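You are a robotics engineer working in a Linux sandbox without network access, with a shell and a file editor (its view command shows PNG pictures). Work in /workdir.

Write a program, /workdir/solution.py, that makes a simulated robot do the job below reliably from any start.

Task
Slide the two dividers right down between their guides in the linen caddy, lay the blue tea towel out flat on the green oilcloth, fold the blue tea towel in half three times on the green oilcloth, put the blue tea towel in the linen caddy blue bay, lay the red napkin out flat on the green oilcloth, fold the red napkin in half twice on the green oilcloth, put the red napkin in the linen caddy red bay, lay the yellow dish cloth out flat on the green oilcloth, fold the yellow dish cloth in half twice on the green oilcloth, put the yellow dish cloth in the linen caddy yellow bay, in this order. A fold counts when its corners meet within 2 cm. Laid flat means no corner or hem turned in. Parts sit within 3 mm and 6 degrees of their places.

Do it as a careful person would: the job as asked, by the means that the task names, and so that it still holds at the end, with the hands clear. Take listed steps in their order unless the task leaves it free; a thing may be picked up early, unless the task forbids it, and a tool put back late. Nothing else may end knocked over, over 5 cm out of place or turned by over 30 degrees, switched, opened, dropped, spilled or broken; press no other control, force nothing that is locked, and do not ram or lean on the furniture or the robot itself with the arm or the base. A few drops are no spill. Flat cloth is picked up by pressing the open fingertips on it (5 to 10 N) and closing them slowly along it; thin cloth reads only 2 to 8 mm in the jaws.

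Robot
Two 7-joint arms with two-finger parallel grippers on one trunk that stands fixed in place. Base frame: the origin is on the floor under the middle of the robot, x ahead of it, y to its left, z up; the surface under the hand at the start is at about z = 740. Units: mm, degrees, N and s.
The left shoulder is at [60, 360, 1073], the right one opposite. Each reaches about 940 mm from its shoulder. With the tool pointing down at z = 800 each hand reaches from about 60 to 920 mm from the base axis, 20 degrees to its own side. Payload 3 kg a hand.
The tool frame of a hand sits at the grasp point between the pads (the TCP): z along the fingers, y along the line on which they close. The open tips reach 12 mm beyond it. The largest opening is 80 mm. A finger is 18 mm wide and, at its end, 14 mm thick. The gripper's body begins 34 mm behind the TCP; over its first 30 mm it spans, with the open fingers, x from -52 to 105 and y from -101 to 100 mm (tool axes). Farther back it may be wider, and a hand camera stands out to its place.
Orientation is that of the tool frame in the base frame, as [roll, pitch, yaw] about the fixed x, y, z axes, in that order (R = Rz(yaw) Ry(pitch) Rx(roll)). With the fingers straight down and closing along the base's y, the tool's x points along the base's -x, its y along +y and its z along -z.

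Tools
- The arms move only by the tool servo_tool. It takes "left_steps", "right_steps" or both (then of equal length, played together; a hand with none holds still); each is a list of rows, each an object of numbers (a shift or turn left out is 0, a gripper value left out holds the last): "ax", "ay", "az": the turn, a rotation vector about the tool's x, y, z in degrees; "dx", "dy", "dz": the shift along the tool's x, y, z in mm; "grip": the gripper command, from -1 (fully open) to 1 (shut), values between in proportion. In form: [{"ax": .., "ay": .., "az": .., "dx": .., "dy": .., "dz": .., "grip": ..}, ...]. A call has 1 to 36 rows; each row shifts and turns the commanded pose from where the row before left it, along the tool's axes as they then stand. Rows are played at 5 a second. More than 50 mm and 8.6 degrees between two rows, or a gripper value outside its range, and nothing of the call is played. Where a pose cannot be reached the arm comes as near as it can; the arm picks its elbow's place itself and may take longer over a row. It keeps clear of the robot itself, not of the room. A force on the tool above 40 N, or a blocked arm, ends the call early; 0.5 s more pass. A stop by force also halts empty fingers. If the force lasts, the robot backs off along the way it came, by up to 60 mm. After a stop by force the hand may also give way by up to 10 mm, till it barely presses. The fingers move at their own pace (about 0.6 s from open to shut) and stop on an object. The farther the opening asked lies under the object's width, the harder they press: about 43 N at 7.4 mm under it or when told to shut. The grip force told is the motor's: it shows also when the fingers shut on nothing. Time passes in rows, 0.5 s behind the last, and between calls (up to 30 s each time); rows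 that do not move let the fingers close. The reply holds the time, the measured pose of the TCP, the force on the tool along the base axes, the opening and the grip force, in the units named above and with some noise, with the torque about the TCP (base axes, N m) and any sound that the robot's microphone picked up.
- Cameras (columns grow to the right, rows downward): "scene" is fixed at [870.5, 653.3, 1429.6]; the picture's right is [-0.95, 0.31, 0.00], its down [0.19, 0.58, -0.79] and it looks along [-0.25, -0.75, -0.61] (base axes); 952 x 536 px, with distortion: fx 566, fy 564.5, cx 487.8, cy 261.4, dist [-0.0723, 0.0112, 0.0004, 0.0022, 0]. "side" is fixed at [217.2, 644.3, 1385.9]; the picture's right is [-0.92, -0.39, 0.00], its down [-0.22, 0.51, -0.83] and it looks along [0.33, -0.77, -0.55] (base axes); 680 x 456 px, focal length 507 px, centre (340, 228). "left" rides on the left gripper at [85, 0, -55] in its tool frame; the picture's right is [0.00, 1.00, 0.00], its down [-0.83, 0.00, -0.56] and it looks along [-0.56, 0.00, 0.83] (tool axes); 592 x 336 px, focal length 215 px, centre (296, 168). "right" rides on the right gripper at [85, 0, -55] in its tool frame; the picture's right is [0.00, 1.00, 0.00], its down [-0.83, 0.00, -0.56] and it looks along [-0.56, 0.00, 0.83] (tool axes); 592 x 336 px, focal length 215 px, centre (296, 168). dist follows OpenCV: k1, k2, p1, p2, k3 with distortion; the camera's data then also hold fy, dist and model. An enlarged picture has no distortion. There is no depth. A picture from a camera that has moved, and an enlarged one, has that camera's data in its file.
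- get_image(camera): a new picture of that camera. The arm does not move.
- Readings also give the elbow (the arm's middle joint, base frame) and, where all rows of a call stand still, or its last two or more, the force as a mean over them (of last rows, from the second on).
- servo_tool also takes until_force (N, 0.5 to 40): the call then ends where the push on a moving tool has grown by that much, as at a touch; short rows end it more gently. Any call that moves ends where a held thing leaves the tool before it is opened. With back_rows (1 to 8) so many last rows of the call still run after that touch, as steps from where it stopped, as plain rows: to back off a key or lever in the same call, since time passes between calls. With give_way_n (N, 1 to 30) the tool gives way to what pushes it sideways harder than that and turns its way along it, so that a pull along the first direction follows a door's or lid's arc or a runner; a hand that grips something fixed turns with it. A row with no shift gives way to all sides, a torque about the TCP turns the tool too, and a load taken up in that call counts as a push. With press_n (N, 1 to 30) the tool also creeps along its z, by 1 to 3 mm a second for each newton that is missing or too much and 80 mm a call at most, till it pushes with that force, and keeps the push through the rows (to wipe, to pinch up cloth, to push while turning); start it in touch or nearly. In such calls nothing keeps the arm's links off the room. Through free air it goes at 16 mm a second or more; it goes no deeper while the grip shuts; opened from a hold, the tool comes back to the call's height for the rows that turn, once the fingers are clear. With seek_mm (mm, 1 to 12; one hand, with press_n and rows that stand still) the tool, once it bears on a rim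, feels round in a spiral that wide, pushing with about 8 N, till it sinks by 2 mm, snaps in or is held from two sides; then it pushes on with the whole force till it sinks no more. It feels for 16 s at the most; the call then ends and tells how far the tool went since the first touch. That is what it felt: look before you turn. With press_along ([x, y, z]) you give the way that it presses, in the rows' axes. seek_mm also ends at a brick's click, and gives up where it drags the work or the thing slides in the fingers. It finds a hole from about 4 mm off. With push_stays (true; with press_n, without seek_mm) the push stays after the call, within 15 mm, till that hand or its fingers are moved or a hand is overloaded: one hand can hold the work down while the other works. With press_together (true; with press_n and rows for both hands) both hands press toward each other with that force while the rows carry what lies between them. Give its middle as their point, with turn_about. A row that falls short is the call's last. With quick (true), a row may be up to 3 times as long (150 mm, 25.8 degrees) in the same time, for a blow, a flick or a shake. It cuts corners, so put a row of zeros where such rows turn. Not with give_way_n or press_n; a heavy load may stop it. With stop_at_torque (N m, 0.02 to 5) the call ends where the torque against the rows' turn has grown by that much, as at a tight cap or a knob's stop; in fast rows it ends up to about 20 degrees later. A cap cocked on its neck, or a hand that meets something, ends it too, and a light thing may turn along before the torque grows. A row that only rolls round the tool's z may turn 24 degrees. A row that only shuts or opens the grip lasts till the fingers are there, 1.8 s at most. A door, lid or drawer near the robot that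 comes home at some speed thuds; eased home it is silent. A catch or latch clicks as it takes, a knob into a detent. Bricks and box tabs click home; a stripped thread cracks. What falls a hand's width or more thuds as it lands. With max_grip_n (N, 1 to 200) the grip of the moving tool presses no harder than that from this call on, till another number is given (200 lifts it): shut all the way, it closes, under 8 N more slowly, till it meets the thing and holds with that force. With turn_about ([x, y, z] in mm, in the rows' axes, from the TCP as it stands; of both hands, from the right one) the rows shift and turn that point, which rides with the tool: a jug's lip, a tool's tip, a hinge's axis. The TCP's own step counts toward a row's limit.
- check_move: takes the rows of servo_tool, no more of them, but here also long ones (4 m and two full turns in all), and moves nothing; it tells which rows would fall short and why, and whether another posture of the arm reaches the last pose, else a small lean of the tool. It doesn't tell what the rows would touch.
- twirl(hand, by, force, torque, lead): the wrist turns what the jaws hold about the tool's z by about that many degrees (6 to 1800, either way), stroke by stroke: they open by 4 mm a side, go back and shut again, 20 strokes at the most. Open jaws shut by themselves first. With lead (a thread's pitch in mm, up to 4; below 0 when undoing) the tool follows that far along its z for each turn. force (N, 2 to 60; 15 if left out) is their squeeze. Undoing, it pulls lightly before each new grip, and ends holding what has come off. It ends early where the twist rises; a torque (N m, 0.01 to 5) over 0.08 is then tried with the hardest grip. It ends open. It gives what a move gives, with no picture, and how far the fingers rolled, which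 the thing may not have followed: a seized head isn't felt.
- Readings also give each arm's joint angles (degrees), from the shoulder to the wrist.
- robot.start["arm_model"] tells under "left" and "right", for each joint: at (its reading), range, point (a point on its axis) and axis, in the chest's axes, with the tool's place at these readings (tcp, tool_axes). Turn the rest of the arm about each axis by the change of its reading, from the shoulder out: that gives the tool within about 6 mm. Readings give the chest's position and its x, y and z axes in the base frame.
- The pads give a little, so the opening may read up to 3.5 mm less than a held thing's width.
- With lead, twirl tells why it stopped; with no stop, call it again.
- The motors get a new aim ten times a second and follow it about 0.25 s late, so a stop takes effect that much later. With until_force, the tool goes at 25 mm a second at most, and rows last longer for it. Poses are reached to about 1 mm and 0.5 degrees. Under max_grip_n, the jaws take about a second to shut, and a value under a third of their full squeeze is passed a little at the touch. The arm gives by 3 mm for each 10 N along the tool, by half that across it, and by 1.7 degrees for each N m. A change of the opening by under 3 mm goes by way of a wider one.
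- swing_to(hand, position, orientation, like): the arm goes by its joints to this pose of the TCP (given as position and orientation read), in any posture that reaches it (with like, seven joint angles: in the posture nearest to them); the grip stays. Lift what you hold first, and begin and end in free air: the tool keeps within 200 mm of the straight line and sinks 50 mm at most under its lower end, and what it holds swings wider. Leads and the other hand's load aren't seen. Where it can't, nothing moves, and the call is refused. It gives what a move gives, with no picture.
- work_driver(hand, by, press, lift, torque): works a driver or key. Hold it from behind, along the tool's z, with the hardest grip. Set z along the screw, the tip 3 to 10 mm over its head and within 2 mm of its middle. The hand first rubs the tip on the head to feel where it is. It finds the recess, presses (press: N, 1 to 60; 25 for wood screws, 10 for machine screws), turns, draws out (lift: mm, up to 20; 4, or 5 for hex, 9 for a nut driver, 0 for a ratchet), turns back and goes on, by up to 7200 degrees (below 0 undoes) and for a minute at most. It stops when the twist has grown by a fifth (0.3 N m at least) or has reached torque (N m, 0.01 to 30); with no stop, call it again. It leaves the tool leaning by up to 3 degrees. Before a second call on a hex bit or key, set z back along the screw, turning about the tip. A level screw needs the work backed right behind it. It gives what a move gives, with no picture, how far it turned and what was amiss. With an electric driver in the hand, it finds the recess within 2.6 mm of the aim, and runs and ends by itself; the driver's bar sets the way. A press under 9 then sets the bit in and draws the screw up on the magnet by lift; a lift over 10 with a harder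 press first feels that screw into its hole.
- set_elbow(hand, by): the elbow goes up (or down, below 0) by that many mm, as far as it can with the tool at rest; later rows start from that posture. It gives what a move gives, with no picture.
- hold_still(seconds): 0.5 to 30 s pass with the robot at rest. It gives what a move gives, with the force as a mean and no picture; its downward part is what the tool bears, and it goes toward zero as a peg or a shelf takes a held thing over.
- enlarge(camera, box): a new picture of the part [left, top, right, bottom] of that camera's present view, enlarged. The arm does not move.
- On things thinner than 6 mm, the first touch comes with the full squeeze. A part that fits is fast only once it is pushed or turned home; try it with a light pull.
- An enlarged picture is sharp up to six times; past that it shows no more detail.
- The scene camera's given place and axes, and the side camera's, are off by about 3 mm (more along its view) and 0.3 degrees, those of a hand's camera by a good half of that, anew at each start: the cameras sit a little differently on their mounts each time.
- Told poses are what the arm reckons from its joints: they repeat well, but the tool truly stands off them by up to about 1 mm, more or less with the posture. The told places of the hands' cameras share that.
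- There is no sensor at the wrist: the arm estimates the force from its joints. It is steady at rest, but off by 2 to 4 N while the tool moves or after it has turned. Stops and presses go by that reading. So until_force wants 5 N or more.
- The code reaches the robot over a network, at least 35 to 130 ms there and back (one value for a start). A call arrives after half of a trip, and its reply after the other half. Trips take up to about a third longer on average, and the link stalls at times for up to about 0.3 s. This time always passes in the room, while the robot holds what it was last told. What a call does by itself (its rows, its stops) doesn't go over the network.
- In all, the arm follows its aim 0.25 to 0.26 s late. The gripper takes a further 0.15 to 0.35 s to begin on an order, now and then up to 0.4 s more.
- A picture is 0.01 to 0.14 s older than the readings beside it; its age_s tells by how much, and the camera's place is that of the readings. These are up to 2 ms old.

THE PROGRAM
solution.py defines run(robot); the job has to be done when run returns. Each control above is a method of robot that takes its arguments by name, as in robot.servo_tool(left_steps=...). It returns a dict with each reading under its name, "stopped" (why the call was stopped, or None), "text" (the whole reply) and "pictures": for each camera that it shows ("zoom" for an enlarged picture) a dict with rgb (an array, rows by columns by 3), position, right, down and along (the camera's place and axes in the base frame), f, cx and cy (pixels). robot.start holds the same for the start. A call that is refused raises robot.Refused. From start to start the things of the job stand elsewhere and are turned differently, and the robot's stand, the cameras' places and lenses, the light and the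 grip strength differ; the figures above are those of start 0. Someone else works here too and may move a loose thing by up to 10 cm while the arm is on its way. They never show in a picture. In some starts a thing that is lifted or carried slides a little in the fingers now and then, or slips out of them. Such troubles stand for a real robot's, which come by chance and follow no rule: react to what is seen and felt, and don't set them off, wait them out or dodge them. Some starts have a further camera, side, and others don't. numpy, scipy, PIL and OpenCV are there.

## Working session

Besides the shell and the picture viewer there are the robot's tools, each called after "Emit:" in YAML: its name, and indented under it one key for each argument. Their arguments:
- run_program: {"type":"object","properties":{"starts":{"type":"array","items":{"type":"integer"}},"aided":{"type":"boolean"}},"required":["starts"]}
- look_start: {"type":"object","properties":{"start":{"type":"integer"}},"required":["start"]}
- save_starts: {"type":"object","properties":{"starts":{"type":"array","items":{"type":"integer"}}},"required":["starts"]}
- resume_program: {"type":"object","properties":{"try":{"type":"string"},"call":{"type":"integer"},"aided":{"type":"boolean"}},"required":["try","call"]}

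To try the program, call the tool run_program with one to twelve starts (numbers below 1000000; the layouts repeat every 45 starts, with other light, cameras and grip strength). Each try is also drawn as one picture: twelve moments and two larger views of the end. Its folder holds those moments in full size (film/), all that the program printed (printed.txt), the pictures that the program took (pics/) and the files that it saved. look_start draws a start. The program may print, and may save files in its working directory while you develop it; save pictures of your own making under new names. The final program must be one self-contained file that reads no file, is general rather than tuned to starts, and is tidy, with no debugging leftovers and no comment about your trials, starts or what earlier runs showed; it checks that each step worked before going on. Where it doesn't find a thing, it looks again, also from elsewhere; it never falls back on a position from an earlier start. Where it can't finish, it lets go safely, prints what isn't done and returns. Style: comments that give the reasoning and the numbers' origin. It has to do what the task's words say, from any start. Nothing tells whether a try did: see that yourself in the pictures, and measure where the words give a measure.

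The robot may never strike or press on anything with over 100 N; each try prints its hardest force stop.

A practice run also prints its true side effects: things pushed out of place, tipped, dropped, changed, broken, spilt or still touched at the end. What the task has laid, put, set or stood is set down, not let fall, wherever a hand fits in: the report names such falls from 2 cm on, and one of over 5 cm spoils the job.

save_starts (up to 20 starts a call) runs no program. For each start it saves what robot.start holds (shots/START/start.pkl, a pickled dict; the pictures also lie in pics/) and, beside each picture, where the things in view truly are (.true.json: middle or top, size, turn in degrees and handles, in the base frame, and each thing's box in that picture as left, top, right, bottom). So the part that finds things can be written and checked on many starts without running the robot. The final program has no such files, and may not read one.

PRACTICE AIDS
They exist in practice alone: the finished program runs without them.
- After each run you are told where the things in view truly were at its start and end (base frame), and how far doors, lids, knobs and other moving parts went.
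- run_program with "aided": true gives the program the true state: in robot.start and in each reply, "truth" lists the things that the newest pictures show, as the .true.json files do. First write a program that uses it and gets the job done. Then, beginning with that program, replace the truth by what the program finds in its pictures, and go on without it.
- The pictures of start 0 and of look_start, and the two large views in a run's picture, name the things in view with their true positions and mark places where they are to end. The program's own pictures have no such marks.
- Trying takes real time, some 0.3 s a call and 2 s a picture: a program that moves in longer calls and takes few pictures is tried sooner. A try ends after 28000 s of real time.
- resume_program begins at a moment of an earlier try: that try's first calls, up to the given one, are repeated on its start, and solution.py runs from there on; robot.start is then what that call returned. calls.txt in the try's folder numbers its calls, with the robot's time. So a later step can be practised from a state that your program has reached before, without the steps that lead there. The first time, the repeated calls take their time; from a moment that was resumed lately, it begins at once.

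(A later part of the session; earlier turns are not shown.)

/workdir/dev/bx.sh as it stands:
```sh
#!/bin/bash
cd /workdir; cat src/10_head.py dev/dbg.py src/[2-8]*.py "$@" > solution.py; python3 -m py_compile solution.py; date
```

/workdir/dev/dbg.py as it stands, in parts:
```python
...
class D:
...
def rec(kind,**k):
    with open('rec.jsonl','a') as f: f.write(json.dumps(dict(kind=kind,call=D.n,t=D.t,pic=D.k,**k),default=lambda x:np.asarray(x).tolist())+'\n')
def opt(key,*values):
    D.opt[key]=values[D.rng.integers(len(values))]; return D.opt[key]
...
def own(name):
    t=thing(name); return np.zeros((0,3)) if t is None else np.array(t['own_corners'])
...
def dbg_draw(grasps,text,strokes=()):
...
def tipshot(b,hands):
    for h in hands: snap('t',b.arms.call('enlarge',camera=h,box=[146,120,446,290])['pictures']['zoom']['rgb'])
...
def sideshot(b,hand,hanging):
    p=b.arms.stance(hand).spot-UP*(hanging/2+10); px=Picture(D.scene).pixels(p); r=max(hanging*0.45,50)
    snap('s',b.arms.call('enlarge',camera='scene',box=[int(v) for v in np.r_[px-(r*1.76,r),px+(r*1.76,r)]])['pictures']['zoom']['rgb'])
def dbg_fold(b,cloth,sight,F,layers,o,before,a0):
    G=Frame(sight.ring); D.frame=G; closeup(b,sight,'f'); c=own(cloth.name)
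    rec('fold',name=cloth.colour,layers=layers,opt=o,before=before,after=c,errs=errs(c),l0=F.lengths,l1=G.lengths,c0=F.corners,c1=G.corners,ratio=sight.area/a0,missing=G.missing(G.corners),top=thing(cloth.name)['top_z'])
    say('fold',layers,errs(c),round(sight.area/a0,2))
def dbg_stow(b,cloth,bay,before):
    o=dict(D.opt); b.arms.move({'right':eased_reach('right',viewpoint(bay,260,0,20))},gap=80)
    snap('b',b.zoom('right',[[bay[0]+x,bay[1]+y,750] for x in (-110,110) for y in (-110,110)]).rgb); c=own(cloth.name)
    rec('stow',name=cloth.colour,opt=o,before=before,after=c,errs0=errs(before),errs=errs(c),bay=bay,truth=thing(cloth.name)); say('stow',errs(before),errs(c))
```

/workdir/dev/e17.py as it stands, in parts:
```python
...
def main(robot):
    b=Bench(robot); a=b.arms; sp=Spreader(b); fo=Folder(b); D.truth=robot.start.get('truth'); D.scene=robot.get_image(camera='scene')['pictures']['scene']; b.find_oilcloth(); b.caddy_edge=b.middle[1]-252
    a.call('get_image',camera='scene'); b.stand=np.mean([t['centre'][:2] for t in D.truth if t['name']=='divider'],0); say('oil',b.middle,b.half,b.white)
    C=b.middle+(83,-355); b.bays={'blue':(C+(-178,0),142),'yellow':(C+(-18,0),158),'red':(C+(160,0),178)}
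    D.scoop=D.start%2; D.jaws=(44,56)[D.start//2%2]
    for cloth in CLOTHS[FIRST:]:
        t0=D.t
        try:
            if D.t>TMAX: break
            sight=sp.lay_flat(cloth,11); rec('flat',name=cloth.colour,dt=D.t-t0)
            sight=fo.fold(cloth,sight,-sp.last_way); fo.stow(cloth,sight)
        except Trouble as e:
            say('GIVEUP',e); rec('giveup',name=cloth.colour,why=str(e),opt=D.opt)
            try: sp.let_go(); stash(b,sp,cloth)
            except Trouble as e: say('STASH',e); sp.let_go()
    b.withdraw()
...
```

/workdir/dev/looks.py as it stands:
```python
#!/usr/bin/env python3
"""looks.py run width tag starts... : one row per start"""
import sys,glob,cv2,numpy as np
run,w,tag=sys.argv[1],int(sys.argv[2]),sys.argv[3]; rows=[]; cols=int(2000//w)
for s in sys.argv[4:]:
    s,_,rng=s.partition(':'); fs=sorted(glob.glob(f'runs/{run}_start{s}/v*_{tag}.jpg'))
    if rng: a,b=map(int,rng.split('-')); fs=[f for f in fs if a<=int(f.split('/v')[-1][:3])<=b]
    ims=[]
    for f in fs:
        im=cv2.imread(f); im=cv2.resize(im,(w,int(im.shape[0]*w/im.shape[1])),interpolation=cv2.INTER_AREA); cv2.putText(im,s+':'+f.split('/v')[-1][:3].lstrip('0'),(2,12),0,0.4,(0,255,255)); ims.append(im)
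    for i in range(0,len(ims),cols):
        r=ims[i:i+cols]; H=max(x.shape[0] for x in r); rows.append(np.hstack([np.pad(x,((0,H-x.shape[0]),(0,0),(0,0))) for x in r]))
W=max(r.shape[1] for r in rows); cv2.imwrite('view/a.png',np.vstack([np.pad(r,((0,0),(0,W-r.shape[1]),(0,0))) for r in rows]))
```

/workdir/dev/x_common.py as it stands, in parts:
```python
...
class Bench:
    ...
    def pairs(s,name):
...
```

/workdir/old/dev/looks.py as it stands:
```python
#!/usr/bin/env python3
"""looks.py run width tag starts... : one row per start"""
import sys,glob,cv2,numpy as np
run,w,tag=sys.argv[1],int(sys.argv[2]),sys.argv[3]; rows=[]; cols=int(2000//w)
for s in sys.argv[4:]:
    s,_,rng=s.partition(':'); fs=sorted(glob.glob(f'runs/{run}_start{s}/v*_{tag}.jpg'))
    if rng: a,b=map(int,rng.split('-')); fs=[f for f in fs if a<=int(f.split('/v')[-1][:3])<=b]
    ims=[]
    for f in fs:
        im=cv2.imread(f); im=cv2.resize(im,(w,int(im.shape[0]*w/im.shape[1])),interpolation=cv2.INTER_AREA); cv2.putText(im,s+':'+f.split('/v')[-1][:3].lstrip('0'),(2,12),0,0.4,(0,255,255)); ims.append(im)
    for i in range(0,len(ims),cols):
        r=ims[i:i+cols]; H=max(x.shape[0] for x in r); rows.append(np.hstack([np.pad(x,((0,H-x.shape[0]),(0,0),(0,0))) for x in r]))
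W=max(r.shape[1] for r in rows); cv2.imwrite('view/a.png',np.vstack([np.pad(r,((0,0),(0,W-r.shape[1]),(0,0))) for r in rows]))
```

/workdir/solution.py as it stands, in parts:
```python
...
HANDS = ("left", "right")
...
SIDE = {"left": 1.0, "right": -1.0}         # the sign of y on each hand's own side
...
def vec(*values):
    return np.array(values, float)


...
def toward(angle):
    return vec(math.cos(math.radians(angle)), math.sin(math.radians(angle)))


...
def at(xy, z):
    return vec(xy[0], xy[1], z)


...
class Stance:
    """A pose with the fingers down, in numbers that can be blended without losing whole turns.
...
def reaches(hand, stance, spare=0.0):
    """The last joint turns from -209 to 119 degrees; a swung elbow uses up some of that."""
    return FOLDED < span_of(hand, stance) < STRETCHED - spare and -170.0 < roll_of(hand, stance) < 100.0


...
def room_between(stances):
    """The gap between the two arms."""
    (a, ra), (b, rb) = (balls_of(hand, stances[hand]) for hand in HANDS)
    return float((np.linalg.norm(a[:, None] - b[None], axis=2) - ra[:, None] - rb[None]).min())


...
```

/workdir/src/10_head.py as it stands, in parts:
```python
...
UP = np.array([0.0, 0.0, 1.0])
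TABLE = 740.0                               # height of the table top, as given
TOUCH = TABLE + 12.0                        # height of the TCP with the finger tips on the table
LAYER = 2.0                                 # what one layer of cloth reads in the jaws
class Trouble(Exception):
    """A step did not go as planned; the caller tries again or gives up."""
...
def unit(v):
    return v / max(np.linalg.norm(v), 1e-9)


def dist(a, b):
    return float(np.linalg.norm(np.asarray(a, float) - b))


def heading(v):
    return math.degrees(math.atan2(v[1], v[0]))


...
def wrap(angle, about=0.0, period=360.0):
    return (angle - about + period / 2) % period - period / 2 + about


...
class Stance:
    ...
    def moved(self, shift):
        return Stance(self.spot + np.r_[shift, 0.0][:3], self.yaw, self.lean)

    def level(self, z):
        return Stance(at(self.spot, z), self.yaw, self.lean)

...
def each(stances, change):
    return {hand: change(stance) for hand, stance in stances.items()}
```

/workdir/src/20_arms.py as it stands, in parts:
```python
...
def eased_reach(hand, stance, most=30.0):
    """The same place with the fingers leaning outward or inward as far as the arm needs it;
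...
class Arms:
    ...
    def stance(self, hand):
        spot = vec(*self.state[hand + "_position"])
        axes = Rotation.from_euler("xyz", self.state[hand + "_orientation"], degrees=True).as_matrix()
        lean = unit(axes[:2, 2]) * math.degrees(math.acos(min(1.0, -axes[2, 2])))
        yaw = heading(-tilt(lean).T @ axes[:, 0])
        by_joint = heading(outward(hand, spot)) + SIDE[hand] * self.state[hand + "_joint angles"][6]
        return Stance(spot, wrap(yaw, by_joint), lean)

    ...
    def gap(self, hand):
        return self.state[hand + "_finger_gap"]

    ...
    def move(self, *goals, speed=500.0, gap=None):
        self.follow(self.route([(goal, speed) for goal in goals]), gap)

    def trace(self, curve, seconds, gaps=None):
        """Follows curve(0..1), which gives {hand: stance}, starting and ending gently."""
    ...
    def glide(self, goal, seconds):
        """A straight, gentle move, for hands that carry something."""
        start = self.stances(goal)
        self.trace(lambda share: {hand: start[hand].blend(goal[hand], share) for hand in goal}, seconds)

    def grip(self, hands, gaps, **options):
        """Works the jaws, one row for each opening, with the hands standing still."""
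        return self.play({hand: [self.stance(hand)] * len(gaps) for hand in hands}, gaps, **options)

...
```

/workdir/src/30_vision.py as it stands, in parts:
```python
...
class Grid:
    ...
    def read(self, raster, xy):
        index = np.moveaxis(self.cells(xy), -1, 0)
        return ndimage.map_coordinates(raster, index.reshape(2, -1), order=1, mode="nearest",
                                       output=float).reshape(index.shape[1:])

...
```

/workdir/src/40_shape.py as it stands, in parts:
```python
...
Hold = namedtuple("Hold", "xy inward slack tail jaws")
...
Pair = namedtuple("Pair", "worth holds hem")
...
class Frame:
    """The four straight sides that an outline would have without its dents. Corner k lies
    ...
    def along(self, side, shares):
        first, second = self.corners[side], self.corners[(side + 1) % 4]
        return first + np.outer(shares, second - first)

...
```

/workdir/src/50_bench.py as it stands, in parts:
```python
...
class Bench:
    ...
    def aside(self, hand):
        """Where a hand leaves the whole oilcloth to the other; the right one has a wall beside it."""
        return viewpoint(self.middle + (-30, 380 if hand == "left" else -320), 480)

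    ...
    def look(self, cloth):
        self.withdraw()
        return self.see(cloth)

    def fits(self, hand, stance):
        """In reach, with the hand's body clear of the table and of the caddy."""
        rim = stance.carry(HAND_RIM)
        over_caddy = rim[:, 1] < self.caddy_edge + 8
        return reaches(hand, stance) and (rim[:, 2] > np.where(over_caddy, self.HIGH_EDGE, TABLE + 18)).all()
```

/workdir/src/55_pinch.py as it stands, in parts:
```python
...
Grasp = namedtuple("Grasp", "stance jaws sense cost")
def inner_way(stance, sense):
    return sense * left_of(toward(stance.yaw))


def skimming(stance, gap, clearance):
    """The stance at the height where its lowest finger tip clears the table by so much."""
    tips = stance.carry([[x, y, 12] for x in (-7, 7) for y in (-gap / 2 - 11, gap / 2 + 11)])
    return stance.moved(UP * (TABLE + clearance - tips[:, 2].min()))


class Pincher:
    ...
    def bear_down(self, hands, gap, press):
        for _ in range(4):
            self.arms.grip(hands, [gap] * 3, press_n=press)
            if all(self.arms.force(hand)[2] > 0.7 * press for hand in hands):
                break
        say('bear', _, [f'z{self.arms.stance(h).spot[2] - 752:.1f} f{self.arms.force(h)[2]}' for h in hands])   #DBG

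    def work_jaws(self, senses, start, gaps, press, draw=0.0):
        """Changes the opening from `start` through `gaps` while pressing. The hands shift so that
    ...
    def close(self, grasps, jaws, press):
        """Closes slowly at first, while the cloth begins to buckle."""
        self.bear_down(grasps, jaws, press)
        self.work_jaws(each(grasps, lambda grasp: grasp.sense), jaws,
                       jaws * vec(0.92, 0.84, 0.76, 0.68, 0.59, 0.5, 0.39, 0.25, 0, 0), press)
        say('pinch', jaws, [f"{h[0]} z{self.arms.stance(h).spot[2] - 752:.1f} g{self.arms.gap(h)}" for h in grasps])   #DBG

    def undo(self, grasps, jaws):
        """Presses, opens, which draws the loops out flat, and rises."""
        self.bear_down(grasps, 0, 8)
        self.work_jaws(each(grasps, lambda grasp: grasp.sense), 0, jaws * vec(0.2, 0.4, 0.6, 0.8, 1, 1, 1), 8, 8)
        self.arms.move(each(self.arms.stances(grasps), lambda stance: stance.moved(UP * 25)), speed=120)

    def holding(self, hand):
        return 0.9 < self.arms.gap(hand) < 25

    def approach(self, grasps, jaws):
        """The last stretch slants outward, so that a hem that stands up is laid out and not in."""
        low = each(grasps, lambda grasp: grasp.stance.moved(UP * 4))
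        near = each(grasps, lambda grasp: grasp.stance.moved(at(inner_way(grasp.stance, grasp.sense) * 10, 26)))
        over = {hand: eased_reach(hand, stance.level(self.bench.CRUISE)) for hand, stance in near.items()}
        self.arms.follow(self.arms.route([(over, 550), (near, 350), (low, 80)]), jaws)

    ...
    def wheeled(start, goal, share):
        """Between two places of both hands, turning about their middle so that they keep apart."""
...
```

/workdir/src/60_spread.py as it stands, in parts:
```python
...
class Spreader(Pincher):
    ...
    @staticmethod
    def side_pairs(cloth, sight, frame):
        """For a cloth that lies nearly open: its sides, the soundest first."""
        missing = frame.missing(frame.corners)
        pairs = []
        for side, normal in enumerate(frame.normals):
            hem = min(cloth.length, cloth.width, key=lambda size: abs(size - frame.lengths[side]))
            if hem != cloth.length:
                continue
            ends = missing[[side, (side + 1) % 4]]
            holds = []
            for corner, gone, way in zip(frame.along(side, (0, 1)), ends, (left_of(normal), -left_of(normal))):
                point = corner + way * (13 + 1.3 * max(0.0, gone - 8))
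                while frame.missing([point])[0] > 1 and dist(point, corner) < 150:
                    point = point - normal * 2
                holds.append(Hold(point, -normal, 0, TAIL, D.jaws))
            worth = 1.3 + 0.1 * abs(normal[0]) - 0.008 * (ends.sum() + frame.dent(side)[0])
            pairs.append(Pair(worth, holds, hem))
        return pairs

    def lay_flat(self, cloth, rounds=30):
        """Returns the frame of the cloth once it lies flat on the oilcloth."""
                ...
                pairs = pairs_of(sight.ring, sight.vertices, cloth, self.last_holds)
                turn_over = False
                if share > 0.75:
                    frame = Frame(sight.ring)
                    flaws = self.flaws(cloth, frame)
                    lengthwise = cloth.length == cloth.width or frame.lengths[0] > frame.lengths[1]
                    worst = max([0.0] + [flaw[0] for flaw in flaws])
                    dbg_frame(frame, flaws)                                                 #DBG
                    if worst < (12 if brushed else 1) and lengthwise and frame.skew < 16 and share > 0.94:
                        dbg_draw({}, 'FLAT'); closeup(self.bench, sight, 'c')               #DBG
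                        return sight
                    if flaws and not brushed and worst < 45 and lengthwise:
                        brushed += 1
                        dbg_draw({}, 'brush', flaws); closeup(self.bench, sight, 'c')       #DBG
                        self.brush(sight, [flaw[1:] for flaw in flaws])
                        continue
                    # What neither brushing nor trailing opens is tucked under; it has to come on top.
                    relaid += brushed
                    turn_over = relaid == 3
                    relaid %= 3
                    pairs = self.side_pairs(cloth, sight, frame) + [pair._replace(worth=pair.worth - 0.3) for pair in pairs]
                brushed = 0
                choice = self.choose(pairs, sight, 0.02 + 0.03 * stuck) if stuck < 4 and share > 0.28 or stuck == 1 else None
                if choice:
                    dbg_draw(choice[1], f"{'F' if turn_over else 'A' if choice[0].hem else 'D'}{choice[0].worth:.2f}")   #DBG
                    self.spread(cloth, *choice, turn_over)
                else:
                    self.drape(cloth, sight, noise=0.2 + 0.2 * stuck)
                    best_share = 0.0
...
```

```bash
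cd /workdir; cut -c1-200 runs/025_start3/log.txt | tail -60
```

```text
[7 t=52 r=121] oil [571. -89.] [199.5 234. ] {'left': array([-0.2, -0.2], dtype=float32), 'right': array([-0.3, -0.2], dtype=float32)}
[10 t=54 r=123] look 1 0.96 own [[718,-295,756],[727,113,743],[436,101,741],[441,-302,744]] open 0.96 top 756.0
[12 t=58 r=128] bear 0 ['z1.9 f11.8', 'z2.8 f7.3']
[13 t=61 r=135] pinch 56 ['l z2.2 g4.3', 'r z3.0 g2.7']
[16 t=66 r=147] taut [2.7, 2.7] 390
[23 t=76 r=168] bear 3 ['z2.8 f7.1', 'z4.4 f7.1']
[28 t=81 r=179] look 2 0.89 own [[620,-343,754],[696,61,742],[407,108,742],[393,-305,741]] open 0.89 top 762.0
[31 t=87 r=186] bear 1 ['z2.0 f14.6', 'z2.8 f9.7']
[32 t=90 r=195] pinch 56 ['l z2.1 g3.1', 'r z3.8 g5.1']
[35 t=95 r=211] taut [2.7, 3.1] 388
[42 t=105 r=238] bear 3 ['z2.2 f8.4', 'z4.6 f8.4']
[46 t=113 r=248] elbow left [18.9, 28.6, 3.8, 71.0, 6.9, 101.8, 22.8]
[48 t=113 r=249] look 3 0.87 own [[622,-342,755],[692,66,742],[405,102,741],[388,-291,741]] open 0.86 top 761.0
[53 t=121 r=261] bear 3 ['z2.2 f6.2', 'z3.2 f9.5']
[54 t=124 r=268] pinch 56 ['l z2.1 g5.9', 'r z3.6 g3.1']
[57 t=129 r=282] taut [2.7, 3.1] 385
[63 t=138 r=310] bear 2 ['z3.5 f7.4', 'z4.8 f7.8']
[68 t=144 r=322] look 4 0.76 own [[617,-343,754],[690,62,742],[406,97,741],[477,-291,741]] open 0.76 top 767.0
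[71 t=149 r=332] bear 1 ['z2.3 f8.0', 'z4.6 f9.8']
[72 t=153 r=343] pinch 56 ['l z2.1 g2.7', 'r z4.8 g3.5']
[75 t=158 r=357] taut [2.7, 3.5] 402
[81 t=167 r=381] bear 2 ['z2.7 f7.9', 'z4.8 f8.2']
[86 t=172 r=389] look 5 0.69 own [[568,-343,761],[666,38,742],[493,102,743],[452,-303,741]] open 0.69 top 761.0
[89 t=178 r=396] bear 1 ['z2.1 f9.9', 'z4.0 f11.5']
[90 t=181 r=404] pinch 44 ['l z2.2 g2.7', 'r z3.8 g3.1']
[93 t=187 r=418] taut [2.7, 2.3] 385
[99 t=195 r=441] bear 2 ['z2.3 f6.4', 'z4.0 f9.2']
[104 t=201 r=454] look 6 0.97 own [[739,-296,749],[726,105,741],[432,104,741],[458,-303,758]] open 0.97 top 758.0
[108 t=201 r=457] look 9 0.97 own [[739,-296,749],[726,105,741],[432,104,741],[458,-303,758]] open 0.97 top 758.0
[113 t=207 r=464] bear 1 ['z2.0 f10.1', 'z2.9 f10.9']
[114 t=214 r=479] pinch 44 ['l z2.1 g3.1', 'r z3.0 g2.7']
[124 t=229 r=512] elbow right [9.2, 18.9, -2.6, 85.4, 3.6, 98.6, 6.4]
[126 t=229 r=513] look 15 0.51 own [[641,-306,750],[641,109,744],[639,112,742],[637,-300,741]] open 0.5 top 753.0
[128 t=229 r=514] fold 1 [4, 7, 409, 412, 415, 418] 0.52
[131 t=234 r=519] bear 0 ['z2.0 f9.5']
[132 t=236 r=526] pinch 58 ['r z2.1 g9.8']
[144 t=248 r=566] look 21 0.27 own [[616,-188,741],[614,-166,742],[587,-198,741],[586,-199,742]] open 0.27 top 767.0
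[146 t=248 r=567] fold 2 [1, 22, 31, 32, 42, 43] 0.53
[150 t=255 r=577] bear 1 ['z3.4 f9.9']
[151 t=259 r=592] pinch 76 ['r z3.2 g5.1']
[163 t=271 r=641] look 27 0.14 own [[606,-124,762],[602,-123,759],[585,-137,761],[582,-136,763]] open 0.15 top 778.0
[165 t=271 r=641] fold 4 [3, 4, 22, 24, 25, 27] 0.54
[169 t=277 r=653] bear 1 ['z6.6 f8.7']
[170 t=279 r=664] pinch 56 ['r z6.4 g3.5']
[178 t=292 r=706] bear 2 ['z20.2 f8.1']
[183 t=298 r=720] stow [3, 4, 22, 24, 25, 27] [31, 39, 44, 64, 103, 105]
```

```bash
cd /workdir; python3 dev/looks.py 025 330 look 3; cp view/a.png view/b.png; python3 dev/looks.py 025 400 '[tsfb]' 3
```

```text
(no output)
```

View /workdir/view/b.png

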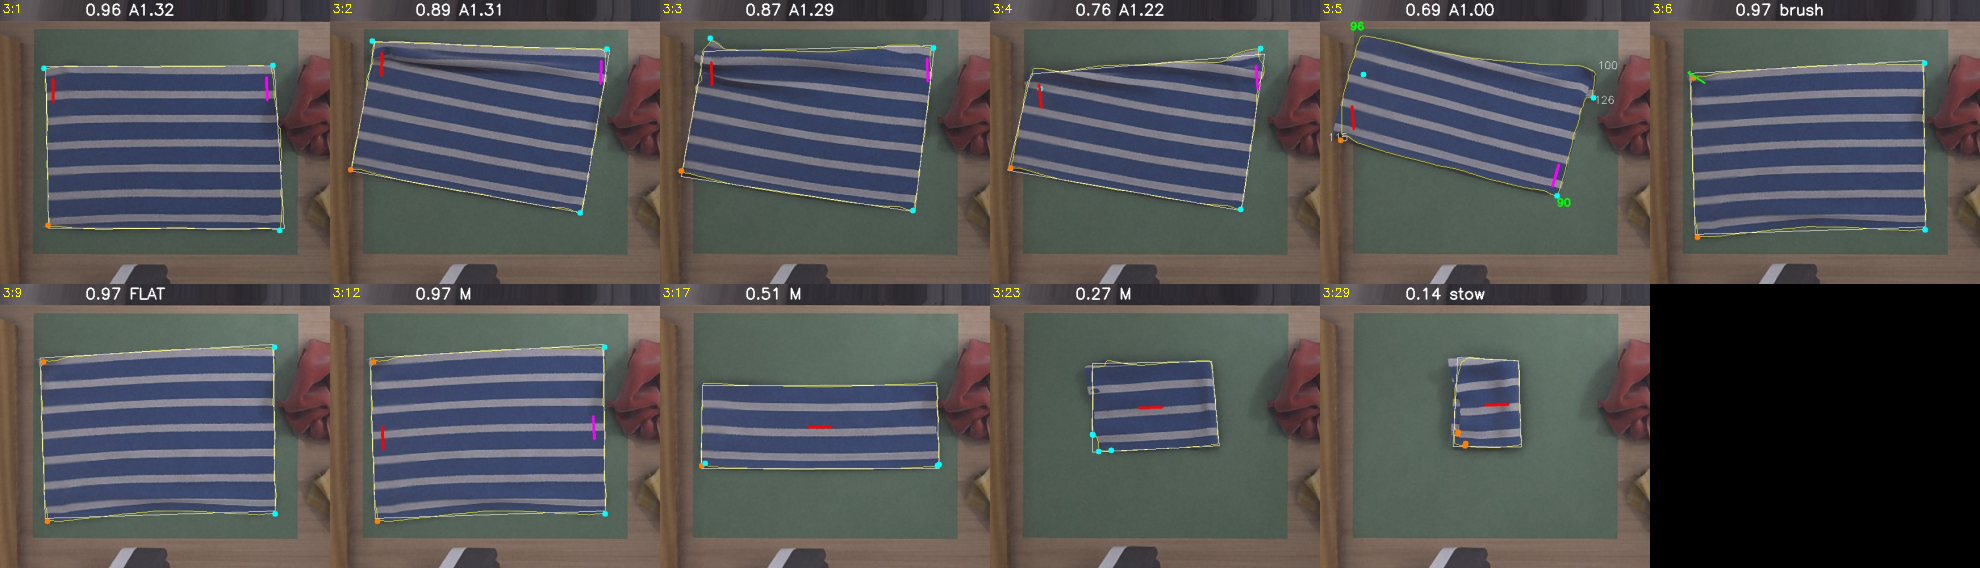

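View /workdir/view/a.png

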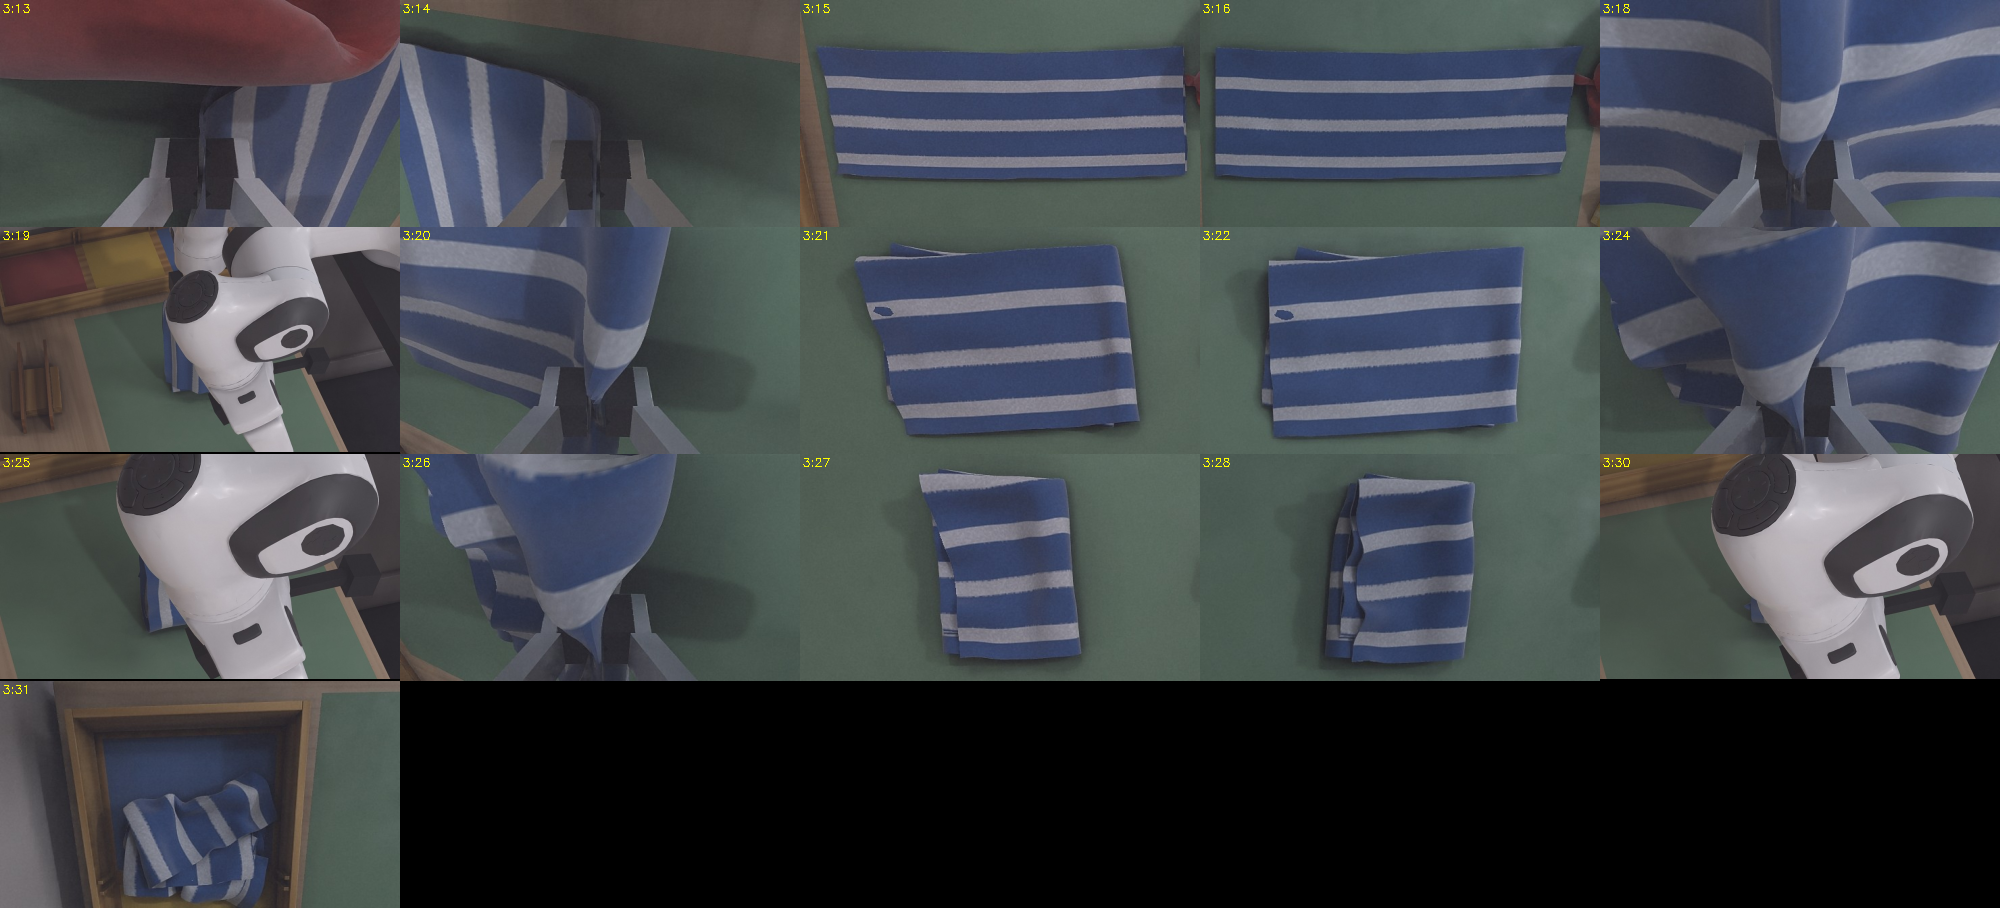

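```bash
cd /workdir; python3 - <<'E'
import json,numpy as np
I=lambda x:str(np.round(x).astype(int).tolist()).replace(' ','')
for l in open('runs/025_start3/rec.jsonl'):
    r=json.loads(l); o=r.get('opt',{})
    if r['kind']=='look' and 'way' in o: print('lay',o['act'],o['way'],I(o['laid']),'->',I(r['truth']['own_corners']))
    if r['kind'] in('fold','stow'):
        print(r['kind'],{k:v for k,v in o.items() if k not in('shut','up','laid')})
        print('  before',I(r['before']))
        for k in ('shut','up','laid'):
            if k in o: print('  ',k,I(o[k]))
        print('  after',I(r['after']), I(r.get('l1',0)))
E
sed -n 13,30p runs/025_start3/calls.txt | cut -c1-220; ls runs/025_start3/film
```

```text
lay A1.32 -1 [[688,-303,755],[697,109,742],[465,105,750],[469,-303,750]] -> [[620,-343,754],[696,61,742],[407,108,742],[393,-305,741]]
lay A1.31 -1 [[636,-337,755],[699,72,742],[471,101,745],[454,-294,748]] -> [[622,-342,755],[692,66,742],[405,102,741],[388,-291,741]]
lay A1.29 -1 [[618,-342,755],[695,65,743],[462,99,758],[482,-289,741]] -> [[617,-343,754],[690,62,742],[406,97,741],[477,-291,741]]
lay A1.22 -1 [[577,-343,760],[675,42,742],[492,108,741],[477,-290,757]] -> [[568,-343,761],[666,38,742],[493,102,743],[452,-303,741]]
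lay A1.00 1 [[692,-304,741],[675,106,746],[419,100,741],[449,-307,758]] -> [[739,-296,749],[726,105,741],[432,104,741],[458,-303,758]]
fold {'act': 'M', 'G': 44, 'gaps': [3.1, 2.7], 'low': 12, 'pace': 2.4}
  before [[739,-296,749],[726,105,741],[432,104,741],[458,-303,758]]
   shut [[720,-305,750],[706,110,742],[449,104,741],[478,-304,757]]
   laid [[641,-306,751],[641,109,745],[639,112,742],[637,-300,741]]
  after [[641,-306,750],[641,109,744],[639,112,742],[637,-300,741]] [419,147,413,146]
fold {'G': 58, 'press': 10, 'act': 'M', 'gaps': [9.8], 'gap35': 6.6, 'upgap': 6.6, 'hand': [574.9, -96.7, 955.2], 'low': 22, 'pace': 1.6}
  before [[641,-306,750],[641,109,744],[639,112,742],[637,-300,741]]
   shut [[642,-284,749],[641,88,743],[638,93,742],[636,-278,741]]
   up [[624,-141,759],[637,-99,763],[628,-85,744],[622,-89,747]]
   laid [[616,-188,741],[614,-166,742],[587,-198,741],[586,-199,742]]
  after [[616,-188,741],[614,-166,742],[587,-198,741],[586,-199,742]] [223,149,210,156]
fold {'G': 76, 'press': 10, 'act': 'M', 'gaps': [5.1], 'gap35': 5.1, 'upgap': 5.1, 'hand': [539.2, -97.1, 843.1], 'low': 12, 'pace': 2.4}
  before [[616,-188,741],[614,-166,742],[587,-198,741],[586,-199,742]]
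   shut [[606,-162,746],[612,-151,743],[590,-172,741],[586,-172,743]]
   up [[604,-130,776],[597,-121,769],[592,-117,760],[587,-118,761]]
   laid [[605,-124,761],[601,-121,758],[585,-135,761],[583,-135,762]]
  after [[606,-124,762],[602,-123,759],[585,-137,761],[582,-136,763]] [120,152,108,158]
stow {'tail': 12, 'act': 'stow', 'gaps': [3.5], 'upgap': 3.5}
  before [[606,-124,762],[602,-123,759],[585,-137,761],[582,-136,763]]
   up [[572,-147,860],[573,-137,752],[546,-135,747],[573,-109,782]]
  after [[489,-361,747],[590,-390,754],[575,-417,758],[546,-391,776]] 0
13 20.5 s get_image
14 23.7 s servo_tool
15 25.3 s servo_tool
16 27.9 s servo_tool
17 28.0 s enlarge
18 28.1 s enlarge
19 30.4 s servo_tool
20 31.6 s servo_tool
21 32.6 s servo_tool
22 34.1 s servo_tool
23 35.5 s servo_tool
24 38.3 s servo_tool
25 40.5 s servo_tool
26 41.6 s servo_tool
27 41.7 s get_image
28 44.9 s servo_tool
29 46.1 s servo_tool
30 48.4 s servo_tool
00_0s.png
01_19s.png
02_42s.png
03_52s.png
04_76s.png
05_94s.png
06_117s.png
07_140s.png
08_176s.png
09_214s.png
10_269s.png
11_300s.png
```

```bash
cd /workdir; cat > /tmp/r.py <<'E'
import sys; sys.path.insert(0,'/workdir')
from solution import *
def pair(c,h,w,z,splay,lean=(0,0)):
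    line=toward(h)
    return {hand:Stance(at(c+SIDE[hand]*line*w/2,z),h-180*(hand=='left'),-SIDE[hand]*line*splay+lean) for hand in HANDS}
for w,splay,z in ((260,0,752),(260,10,752),(222,0,752),(222,12,752),(222,12,900),(175,12,752),(118,14,752),(100,14,752),(100,14,880)):
    print('w',w,'splay',splay,'z',z)
    for h in (0,30,45,60,90,120,135,150,180):
        print('  h',h,[ (lambda s:f"{room_between(s):4.0f}{'' if all(reaches(k,v) for k,v in s.items()) else '!'}")(pair(vec(*c),h,w,z,splay)) for c in ((490,-150),(520,-150),(520,-60),(520,30),(560,-100),(560,0))]) if (w>150 and h in(0,30,150,180)) or (w<150 and h in (45,60,90,120,135)) else 0
E
python3 /tmp/r.py | tr -d "'"
```

```text
w 260 splay 0 z 752
  h 0 [  51,   51,   49,   27,   49,   28]
  h 30 [  78,   76,   68,   61,   70,   62]
  h 150 [  30,   28,   39,   46,   36,   42]
  h 180 [ -18,  -19,  -13,   -1,  -18,   -9]
w 260 splay 10 z 752
  h 0 [ 107,  106!,   87,   63,   89!,   64]
  h 30 [ 127,  126,  119,  113,  121,  114]
  h 150 [  87,   87,   92,   99,   89,   95]
  h 180 [  34,   31,   55,   72,   38,   64]
w 222 splay 0 z 752
  h 0 [  20,   19,   18,    8,   18,    9]
  h 30 [  47,   45,   37,   30,   38,   31]
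  h 150 [  -2,   -2,    3,   11,   -1,    6]
  h 180 [ -54,  -56,  -45,  -29,  -54,  -39]
w 222 splay 12 z 752
  h 0 [  83,   83!,   77,   53,   79!,   55]
  h 30 [ 104,  102,   96,   90,   97,   91]
  h 150 [  66,   65,   71,   78,   67,   74]
  h 180 [  24,   20,   44,   52,   28,   47]
w 222 splay 12 z 900
  h 0 [  85,   83!,   69,   40,   72!,   43]
  h 30 [ 107,  105,   99,   92,  100,   93]
  h 150 [  68,   67,   73,   81,   70,   77]
  h 180 [   1,   -3,   30,   45,   10,   39]
w 175 splay 12 z 752
  h 0 [  42,   42,   41,   37,   41,   38]
  h 30 [  63,   61,   55,   49,   56,   50]
  h 150 [  30,   30,   37,   45,   32,   41]
  h 180 [  -4,   -4,    1,   11,   -4,    4]
w 118 splay 14 z 752
  h 45 [  39,   39,   33,   25,   34,   26]
  h 60 [  39,   39,   39,   39,   39,   39]
  h 90 [  39,   39,   39,   39,   39,   39]
  h 120 [  23,   22,   38,   39,   29,   39]
  h 135 [   4,    3,   14,   26,    8,   20]
w 100 splay 14 z 752
  h 45 [  21,   21,   20,   12,   21,   13]
  h 60 [  21,   21,   21,   21,   21,   21]
  h 90 [  21,   21,   21,   21,   21,   21]
  h 120 [   9,    8,   21,   21,   15,   21]
  h 135 [ -12,  -13,   -1,   12,   -8,    5]
w 100 splay 14 z 880
  h 45 [  21,   21,   21,   15,   21,   16]
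  h 60 [  21,   21,   21,   21,   21,   21]
  h 90 [  21,   21,   21,   21,   21,   21]
  h 120 [  13,   12,   21,   21,   19,   21]
  h 135 [  -8,   -9,    3,   16,   -4,    9]
```

```bash
cd /workdir; cat > src/65_fold.py <<'E'

# ---------------------------------------------------------------------------------------------
# Folding, and putting away
# ---------------------------------------------------------------------------------------------

# Where the hands pinch a crease: the middle between them, the heading from the right hand to the
# left one, their distance, and how far their fingers lean toward each other.
Span = namedtuple("Span", "centre line width splay")


def facing(span, z, lean=(0.0, 0.0)):
    way = toward(span.line)
    return {hand: Stance(at(span.centre + SIDE[hand] * way * span.width / 2, z), span.line - 180 * (hand == "left"),
                         lean - SIDE[hand] * way * span.splay) for hand in HANDS}


class Folder(Pincher):
    """A fold is made by pinching both ends of its crease, lifting till the halves hang side by
    side, and trailing them onto the oilcloth: so they come to lie evenly by themselves."""

    def creases(self, frame, sides, insets, jaws, thickness):
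        """The ways to pinch the line from the middle of one of these sides to the opposite one."""
        found = []
        for side, splay in itertools.product(sides, (0, 7, 14)):
            left, right = (frame.along(k, [0.5])[0] - frame.normals[k] * inset for k, inset in zip((side, (side + 2) % 4), insets))
            span = Span((left + right) / 2, wrap(heading(left - right), 90), dist(left, right), splay)
            stances = each(facing(span, TOUCH), lambda stance: skimming(stance, jaws, thickness))
            room = room_between(stances)
            if room > 12 and all(self.bench.fits(hand, stance) for hand, stance in stances.items()):
                found.append((min(room, 45) - 0.2 * splay - 0.05 * abs(span.line - 130), span, stances))
        if not found:
            raise Trouble("the crease is out of reach")
        return max(found, key=lambda way: way[0])[1:]

    def take_up(self, stances, jaws, layers):
        grasps = each(stances, lambda stance: Grasp(stance, jaws, 0, 0))
        dbg_draw(grasps, 'M')                                                               #DBG
        over = each(stances, lambda stance: stance.level(self.bench.CRUISE))
        middle = (over["left"].xy + over["right"].xy) / 2
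        wide = each(over, lambda stance: Stance(at(stance.xy + unit(stance.xy - middle) * 40, stance.spot[2] + 60), stance.yaw, stance.lean))
        start = self.arms.stances()
        self.arms.trace(lambda share: self.wheeled(start, wide, share), 2.0, jaws)
        self.approach(grasps, jaws)
        if opt('ease', *EASE):
            self.bear_down(grasps, jaws, 12)
            self.arms.grip(HANDS, np.linspace(jaws, 12 + 4 * layers, 8)[1:], press_n=12)
            self.arms.move(each(self.arms.stances(), lambda stance: stance.moved(UP * 5)), speed=30)
            self.arms.grip(HANDS, [0, 0])
        else:
            self.close(grasps, jaws, 12)
        D.opt['gaps'] = [self.arms.gap(h) for h in stances]; D.opt['shut'] = own(D.last[1].name)   #DBG
        if not all(map(self.holding, stances)):
            self.undo(grasps, jaws)
            return False
        return True

    def halve(self, cloth, frame, count, sides, insets, line, way):
        """One fold. Its crease comes to lie along the heading `line`, on the side `way` of the packet."""
        layers, middle = 2 ** count, self.bench.middle
        jaws = (46, 58, 72)[count]
        span, stances = self.creases(frame, sides, insets, jaws, layers * LAYER)
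        if not self.take_up(stances, jaws, layers):
            return False
        half = (cloth.length, cloth.width, cloth.length / 2)[count] / 2
        hanging = half - jaws / 2
        top, low, run = TOUCH + hanging + 22, TOUCH + 2 * layers * LAYER + opt('low', 14), 70
        self.arms.glide(facing(span, top), 0.8 + hanging / 200)
        D.opt.update(up=own(cloth.name), upgap=[self.arms.gap(h) for h in HANDS], top=top, span=span); tipshot(self.bench, HANDS)   #DBG
        travel = hanging + run - 15
        last = vec(np.clip(520, middle[0] - 25, middle[0]), middle[1] - 10) + way * (half / 2 - jaws / 2)

        def aloft(share):
            return facing(Span(span.centre + (last - way * travel - span.centre) * share, span.line + (line - span.line) * share,
                               span.width, span.splay + (14 - span.splay) * share), top, -8 * share * way)

        def trailing(share):
            return facing(Span(last - way * travel * (1 - share), line, span.width, 14),
                          np.interp(share, (0, run / travel, 1), (top, top - 45, low)), -(8 + 10 * share) * way)

        self.arms.trace(aloft, 1.4 + abs(line - span.line) / 60)
        self.arms.trace(trailing, 2.2)
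        D.opt['laid'] = own(cloth.name)                                                     #DBG
        self.arms.grip(HANDS, [70])
        self.arms.move(facing(Span(last, line, span.width + 30, 14), low + 60, -18 * way), speed=150)
        return True

    def fold(self, cloth, sight, first=0):
        """Makes all folds, and returns the sight of the bundle and the side of its last crease.
        Hands that are close together must stand nearly abreast, so each crease but the last is
        laid nearly along x: the next one then runs across."""
        way = toward(LINES[cloth.folds][first - 1] - 90) if first else None
        for count in range(first, cloth.folds):
            area, line = sight.area, LINES[cloth.folds][count]
            onward = toward(line - 90) * (1 if count < cloth.folds - 1 or self.bench.bays[cloth.colour][0][0] > 600 else -1)
            for _ in range(3):
                frame = Frame(sight.ring)
                D.frame = frame; before = own(cloth.name)                                   #DBG
                if count:
                    sides, insets = [np.argmax(np.dot(frame.normals, way))], (11, 19)
                else:
                    sides, insets = [k for k in range(4) if frame.lengths[k] > 0.85 * cloth.length], (17, 17)
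                done = self.halve(cloth, frame, count, sides, insets, line, onward)
                o = dict(D.opt)                                                             #DBG
                sight = self.bench.look(cloth)
                if sight is None:
                    raise Trouble(f"the {cloth.name} was lost from sight")
                dbg_fold(self.bench, cloth, sight, frame, 2 ** count, o, before, area)      #DBG
                if done:
                    break
            if not 0.4 < sight.area / area < 0.64:
                dbg_draw({}, 'bad')                                                         #DBG
                raise Trouble(f"a fold of the {cloth.name} came out uneven")
            way = onward
        return sight, way

    def stow(self, cloth, sight, crease):
        """Takes the bundle by its last crease, which holds all layers, and trails it into its bay."""
        hand, (bay, room) = "right", self.bench.bays[cloth.colour]
        frame, thickness = Frame(sight.ring), 2 ** cloth.folds * LAYER
        length = cloth.length / 2 ** (cloth.folds - 1)
        side, bite = np.argmax(np.dot(frame.normals, crease)), opt('bite', *BITES)
        way, jaws = np.sign(crease[0]), bite + 10
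        hold = Hold(frame.along(side, [0.5])[0], -frame.normals[side], 0, -10, jaws)
        grasp = min(self.grasps(hand, hold, sight, thickness), key=lambda grasp: abs(grasp.stance.yaw - 90))
        scoop = inner_way(grasp.stance, grasp.sense) * math.degrees(math.atan(0.4 * thickness / (jaws + 14)))
        grasp = grasp._replace(stance=Stance(grasp.stance.spot, grasp.stance.yaw, grasp.stance.lean + scoop))
        D.frame = frame; dbg_draw({hand: grasp}, 'stow'); before = own(cloth.name)          #DBG
        self.arms.move({"left": self.bench.aside("left")}, speed=550)
        self.approach({hand: grasp}, jaws)
        self.close({hand: grasp}, jaws, 10)
        D.opt['gaps'] = [self.arms.gap(hand)]; D.opt['shut'] = own(cloth.name); tipshot(self.bench, [hand])   #DBG
        if not self.holding(hand):
            raise Trouble("the pinch missed")
        hanging = length - bite
        high = self.bench.HIGH_EDGE + 12 + hanging + 20
        self.arms.glide({hand: self.arms.stance(hand).level(high)}, 1.4)
        sideshot(self.bench, hand, hanging); D.opt['up'] = own(cloth.name); D.opt['upgap'] = self.arms.gap(hand); D.opt['hand'] = self.arms.stance(hand).spot   #DBG
        last = bay[0] + way * (hanging - length / 2 + 8)
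        first = bay[0] - way * (room / 2 + 25)

        def placed(x, z):
            return {hand: eased_reach(hand, Stance(vec(x, bay[1], z), 90))}

        self.arms.glide(placed(first, high), 2.2)
        top, low = TABLE + 30 + 12 + hanging, TOUCH + 6 + thickness + 10
        self.arms.glide(placed(first, top), 0.6)
        self.arms.trace(lambda share: placed(first + (last - first) * share, np.interp(share, (0, 0.35, 1), (top, top - 12, low))), 2.0)
        D.opt['laid'] = own(cloth.name)                                                     #DBG
        self.arms.grip([hand], [40])
        self.arms.move({hand: eased_reach(hand, self.arms.stance(hand).level(self.bench.CRUISE + 20))}, speed=200)
        dbg_stow(self.bench, cloth, bay, before)                                            #DBG

LINES = {2: (165, 85), 3: (165, 148, 85)}
EASE = (0, 1); BITES = (36, 48)
E
python3 - <<'E'
p='/workdir/src/60_spread.py'; s=open(p).read()
s=s.replace("frame.skew < 16","frame.skew < 26")
s=s.replace("def side_pairs(cloth, sight, frame):","def side_pairs(cloth, frame, last_holds):").replace("self.side_pairs(cloth, sight, frame)","self.side_pairs(cloth, frame, self.last_holds)")
s=s.replace('''            pairs.append(Pair(worth, holds, hem))
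        return pairs

    def lay_flat''','''            # What the last pinches left is best mended by letting it hang from the opposite side.
            if last_holds:
                worth -= 0.2 * unit(np.mean(last_holds, axis=0) - frame.centre) @ normal
            pairs.append(Pair(worth, holds, hem))
        return pairs

    def lay_flat''')
open(p,'w').write(s)
p='/workdir/src/55_pinch.py'; s=open(p).read()
s=s.replace('''        self.bear_down(grasps, 0, 8)
        self.work_jaws(each(grasps, lambda grasp: grasp.sense), 0, jaws * vec(0.2, 0.4, 0.6, 0.8, 1, 1, 1), 8, 8)
''','''        self.arms.grip(grasps, [0] * 3 + [8] * 3, press_n=12)
        self.bear_down(grasps, 8, 12)
        self.work_jaws(each(grasps, lambda grasp: grasp.sense), 8, np.interp(range(8), (-1, 5), (8, jaws)), 12, 10)
''')
open(p,'w').write(s)
p='/workdir/dev/e17.py'; s=open(p).read()
s=s.replace("sight=fo.fold(cloth,sight,-sp.last_way); fo.stow(cloth,sight)","fo.stow(cloth,*fo.fold(cloth,sight))")
open(p,'w').write(s)
E
cat > dev/an25.py <<'E'
import json,sys,glob,numpy as np
I=lambda x:str(np.round(x).astype(int).tolist()).replace(' ','')
for f in sorted(glob.glob(f'runs/{sys.argv[1]}_start*/rec.jsonl')):
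  for l in open(f):
    r=json.loads(l); o=r.get('opt',{})
    if r['kind'] in('fold','stow') and (len(sys.argv)<3 or str(r.get('layers','s')) in sys.argv[2]):
        print(r['kind'],r['call'],r['errs'],{k:v for k,v in o.items() if k not in('shut','up','laid','span','top','act')},I(o['span'][1:]) if 'span' in o else '')
        print('  before',I(r['before']))
        for k in ('shut','up','laid'):
            if k in o: print('  ',k,I(o[k]))
        print('  after',I(r['after']), I(r.get('l1',0)))
E
echo "TMAX=60; EASE=(1,)" > /tmp/x.py; dev/bx.sh dev/e17.py /tmp/x.py
cat > /tmp/t.py <<'E'
import sys,os; sys.path.insert(0,'/workdir'); sys.argv=['',3,30,'025_start3']
src=open('/workdir/dev/fake.py').read().replace("[1:]))","[5:]))")
exec(src)
E
python3 /tmp/t.py 2>&1 | tail -12
```

```text
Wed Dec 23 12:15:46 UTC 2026
[235 t=348 r=6] pinch 44 ['l z6.0 g2']
[243 t=360 r=6] look 23 0.11 own [[517,115,741],[598,196,768],[541,328,752],[432,155,741]] open 0.28 top 801.0
[245 t=362 r=6] look 23 0.12 own [[517,115,741],[598,196,768],[541,328,752],[432,155,741]] open 0.28 top 801.0
[247 t=364 r=6] look 23 0.12 own [[517,115,741],[598,196,768],[541,328,752],[432,155,741]] open 0.28 top 801.0
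[253 t=376 r=6] bear 3 ['z6.0 f0.0']
[254 t=378 r=6] pinch 44 ['l z6.0 g2']
[259 t=388 r=6] GIVEUP the red napkin could not be laid flat
[263 t=392 r=6] look 24 0.11 own [[517,115,741],[598,196,768],[541,328,752],[432,155,741]] open 0.28 top 801.0
[269 t=404 r=6] bear 3 ['z12.0 f0.0']
[270 t=406 r=6] pinch 80 ['r z12.0 g2']
[270 t=406 r=6] STASH the arms would meet
```

```bash
cd /workdir; grep -v "bear\|look\|pinch" /tmp/fk_start3/log.txt | cut -c1-150 | head; cat > /tmp/t.py <<'E'
import sys,os; sys.path.insert(0,'/workdir'); sys.argv=['',3,30,'025_start3']
src=open('/workdir/dev/fake.py').read().replace("[1:]))","[0:0]+['/workdir/runs/025_start3/look009.pkl']))")
import solution as S
S.Folder.holding=lambda s,h:True
def fold(self,cloth,sight):
    for count,line in enumerate((165,148,85)):
        f=S.Frame(sight.ring); self.halve(cloth,f,count,[0,2],(17,17),line,S.toward(line-90)); self.bench.look(cloth)
    return sight,S.vec(-1,0)
S.Folder.fold=fold
exec(src)
E
python3 /tmp/t.py 2>&1 | grep -v "bear" | cut -c1-150 | head -30
```

```text
[7 t=4 r=0] oil [571.  -90.5] [199.5 234. ] {'left': array([-0.2, -0.3], dtype=float32), 'right': array([-0.3, -0.2], dtype=float32)}
[37 t=36 r=1] fold 1 [115, 120, 175, 189, 197, 213] 1.0
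[37 t=36 r=1] GIVEUP a fold of the blue tea towel came out uneven
[259 t=388 r=6] GIVEUP the red napkin could not be laid flat
[270 t=406 r=6] STASH the arms would meet
[14 t=6 r=1] look 4 0.96 own [[604,-214,742],[602,-99,741],[692,-20,741],[787,-167,742]] open 0.27 top 804.0
[35 t=36 r=1] look 10 0.96 own [[604,-214,742],[602,-99,741],[692,-20,741],[787,-167,742]] open 0.27 top 804.0
[54 t=66 r=2] look 13 0.96 own [[604,-214,742],[602,-99,741],[692,-20,741],[787,-167,742]] open 0.27 top 804.0
[73 t=96 r=2] look 16 0.96 own [[604,-214,742],[602,-99,741],[692,-20,741],[787,-167,742]] open 0.27 top 804.0
[80 t=110 r=2] pinch 58 ['r z20.0 g2']
[82 t=112 r=2] Traceback (most recent call last):
  File "/workdir/solution.py", line 1414, in run
    try: main(robot)
         ~~~~^^^^^^^
  File "/workdir/solution.py", line 1406, in main
    fo.stow(cloth,*fo.fold(cloth,sight))
    ~~~~~~~^^^^^^^^^^^^^^^^^^^^^^^^^^^^^
  File "/workdir/solution.py", line 1373, in stow
    sideshot(self.bench, hand, hanging); D.opt['up'] = own(cloth.name); D.opt['upgap'] = self.arms.gap(hand); D.opt['hand'] = self.arms.stance(hand).s
    ~~~~~~~~^^^^^^^^^^^^^^^^^^^^^^^^^^^
  File "/workdir/solution.py", line 160, in sideshot
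    snap('s',b.arms.call('enlarge',camera='scene',box=[int(v) for v in np.r_[px-(r*1.76,r),px+(r*1.76,r)]])['pictures']['zoom']['rgb'])
             ~~~~~~~~~~~^^^^^^^^^^^^^^^^^^^^^^^^^^^^^^^^^^^^^^^^^^^^^^^^^^^^^^^^^^^^^^^^^^^^^^^^^^^^^^^^^^^
  File "/workdir/solution.py", line 253, in call
    reply = getattr(self.robot, tool)(**arguments)
  File "<string>", line 28, in enlarge
  File "/workdir/solution.py", line 262, in stance
    spot = vec(*self.state[hand + "_position"])
                ~~~~~~~~~~^^^^^^^^^^^^^^^^^^^^
KeyError: 'scene_position'
```

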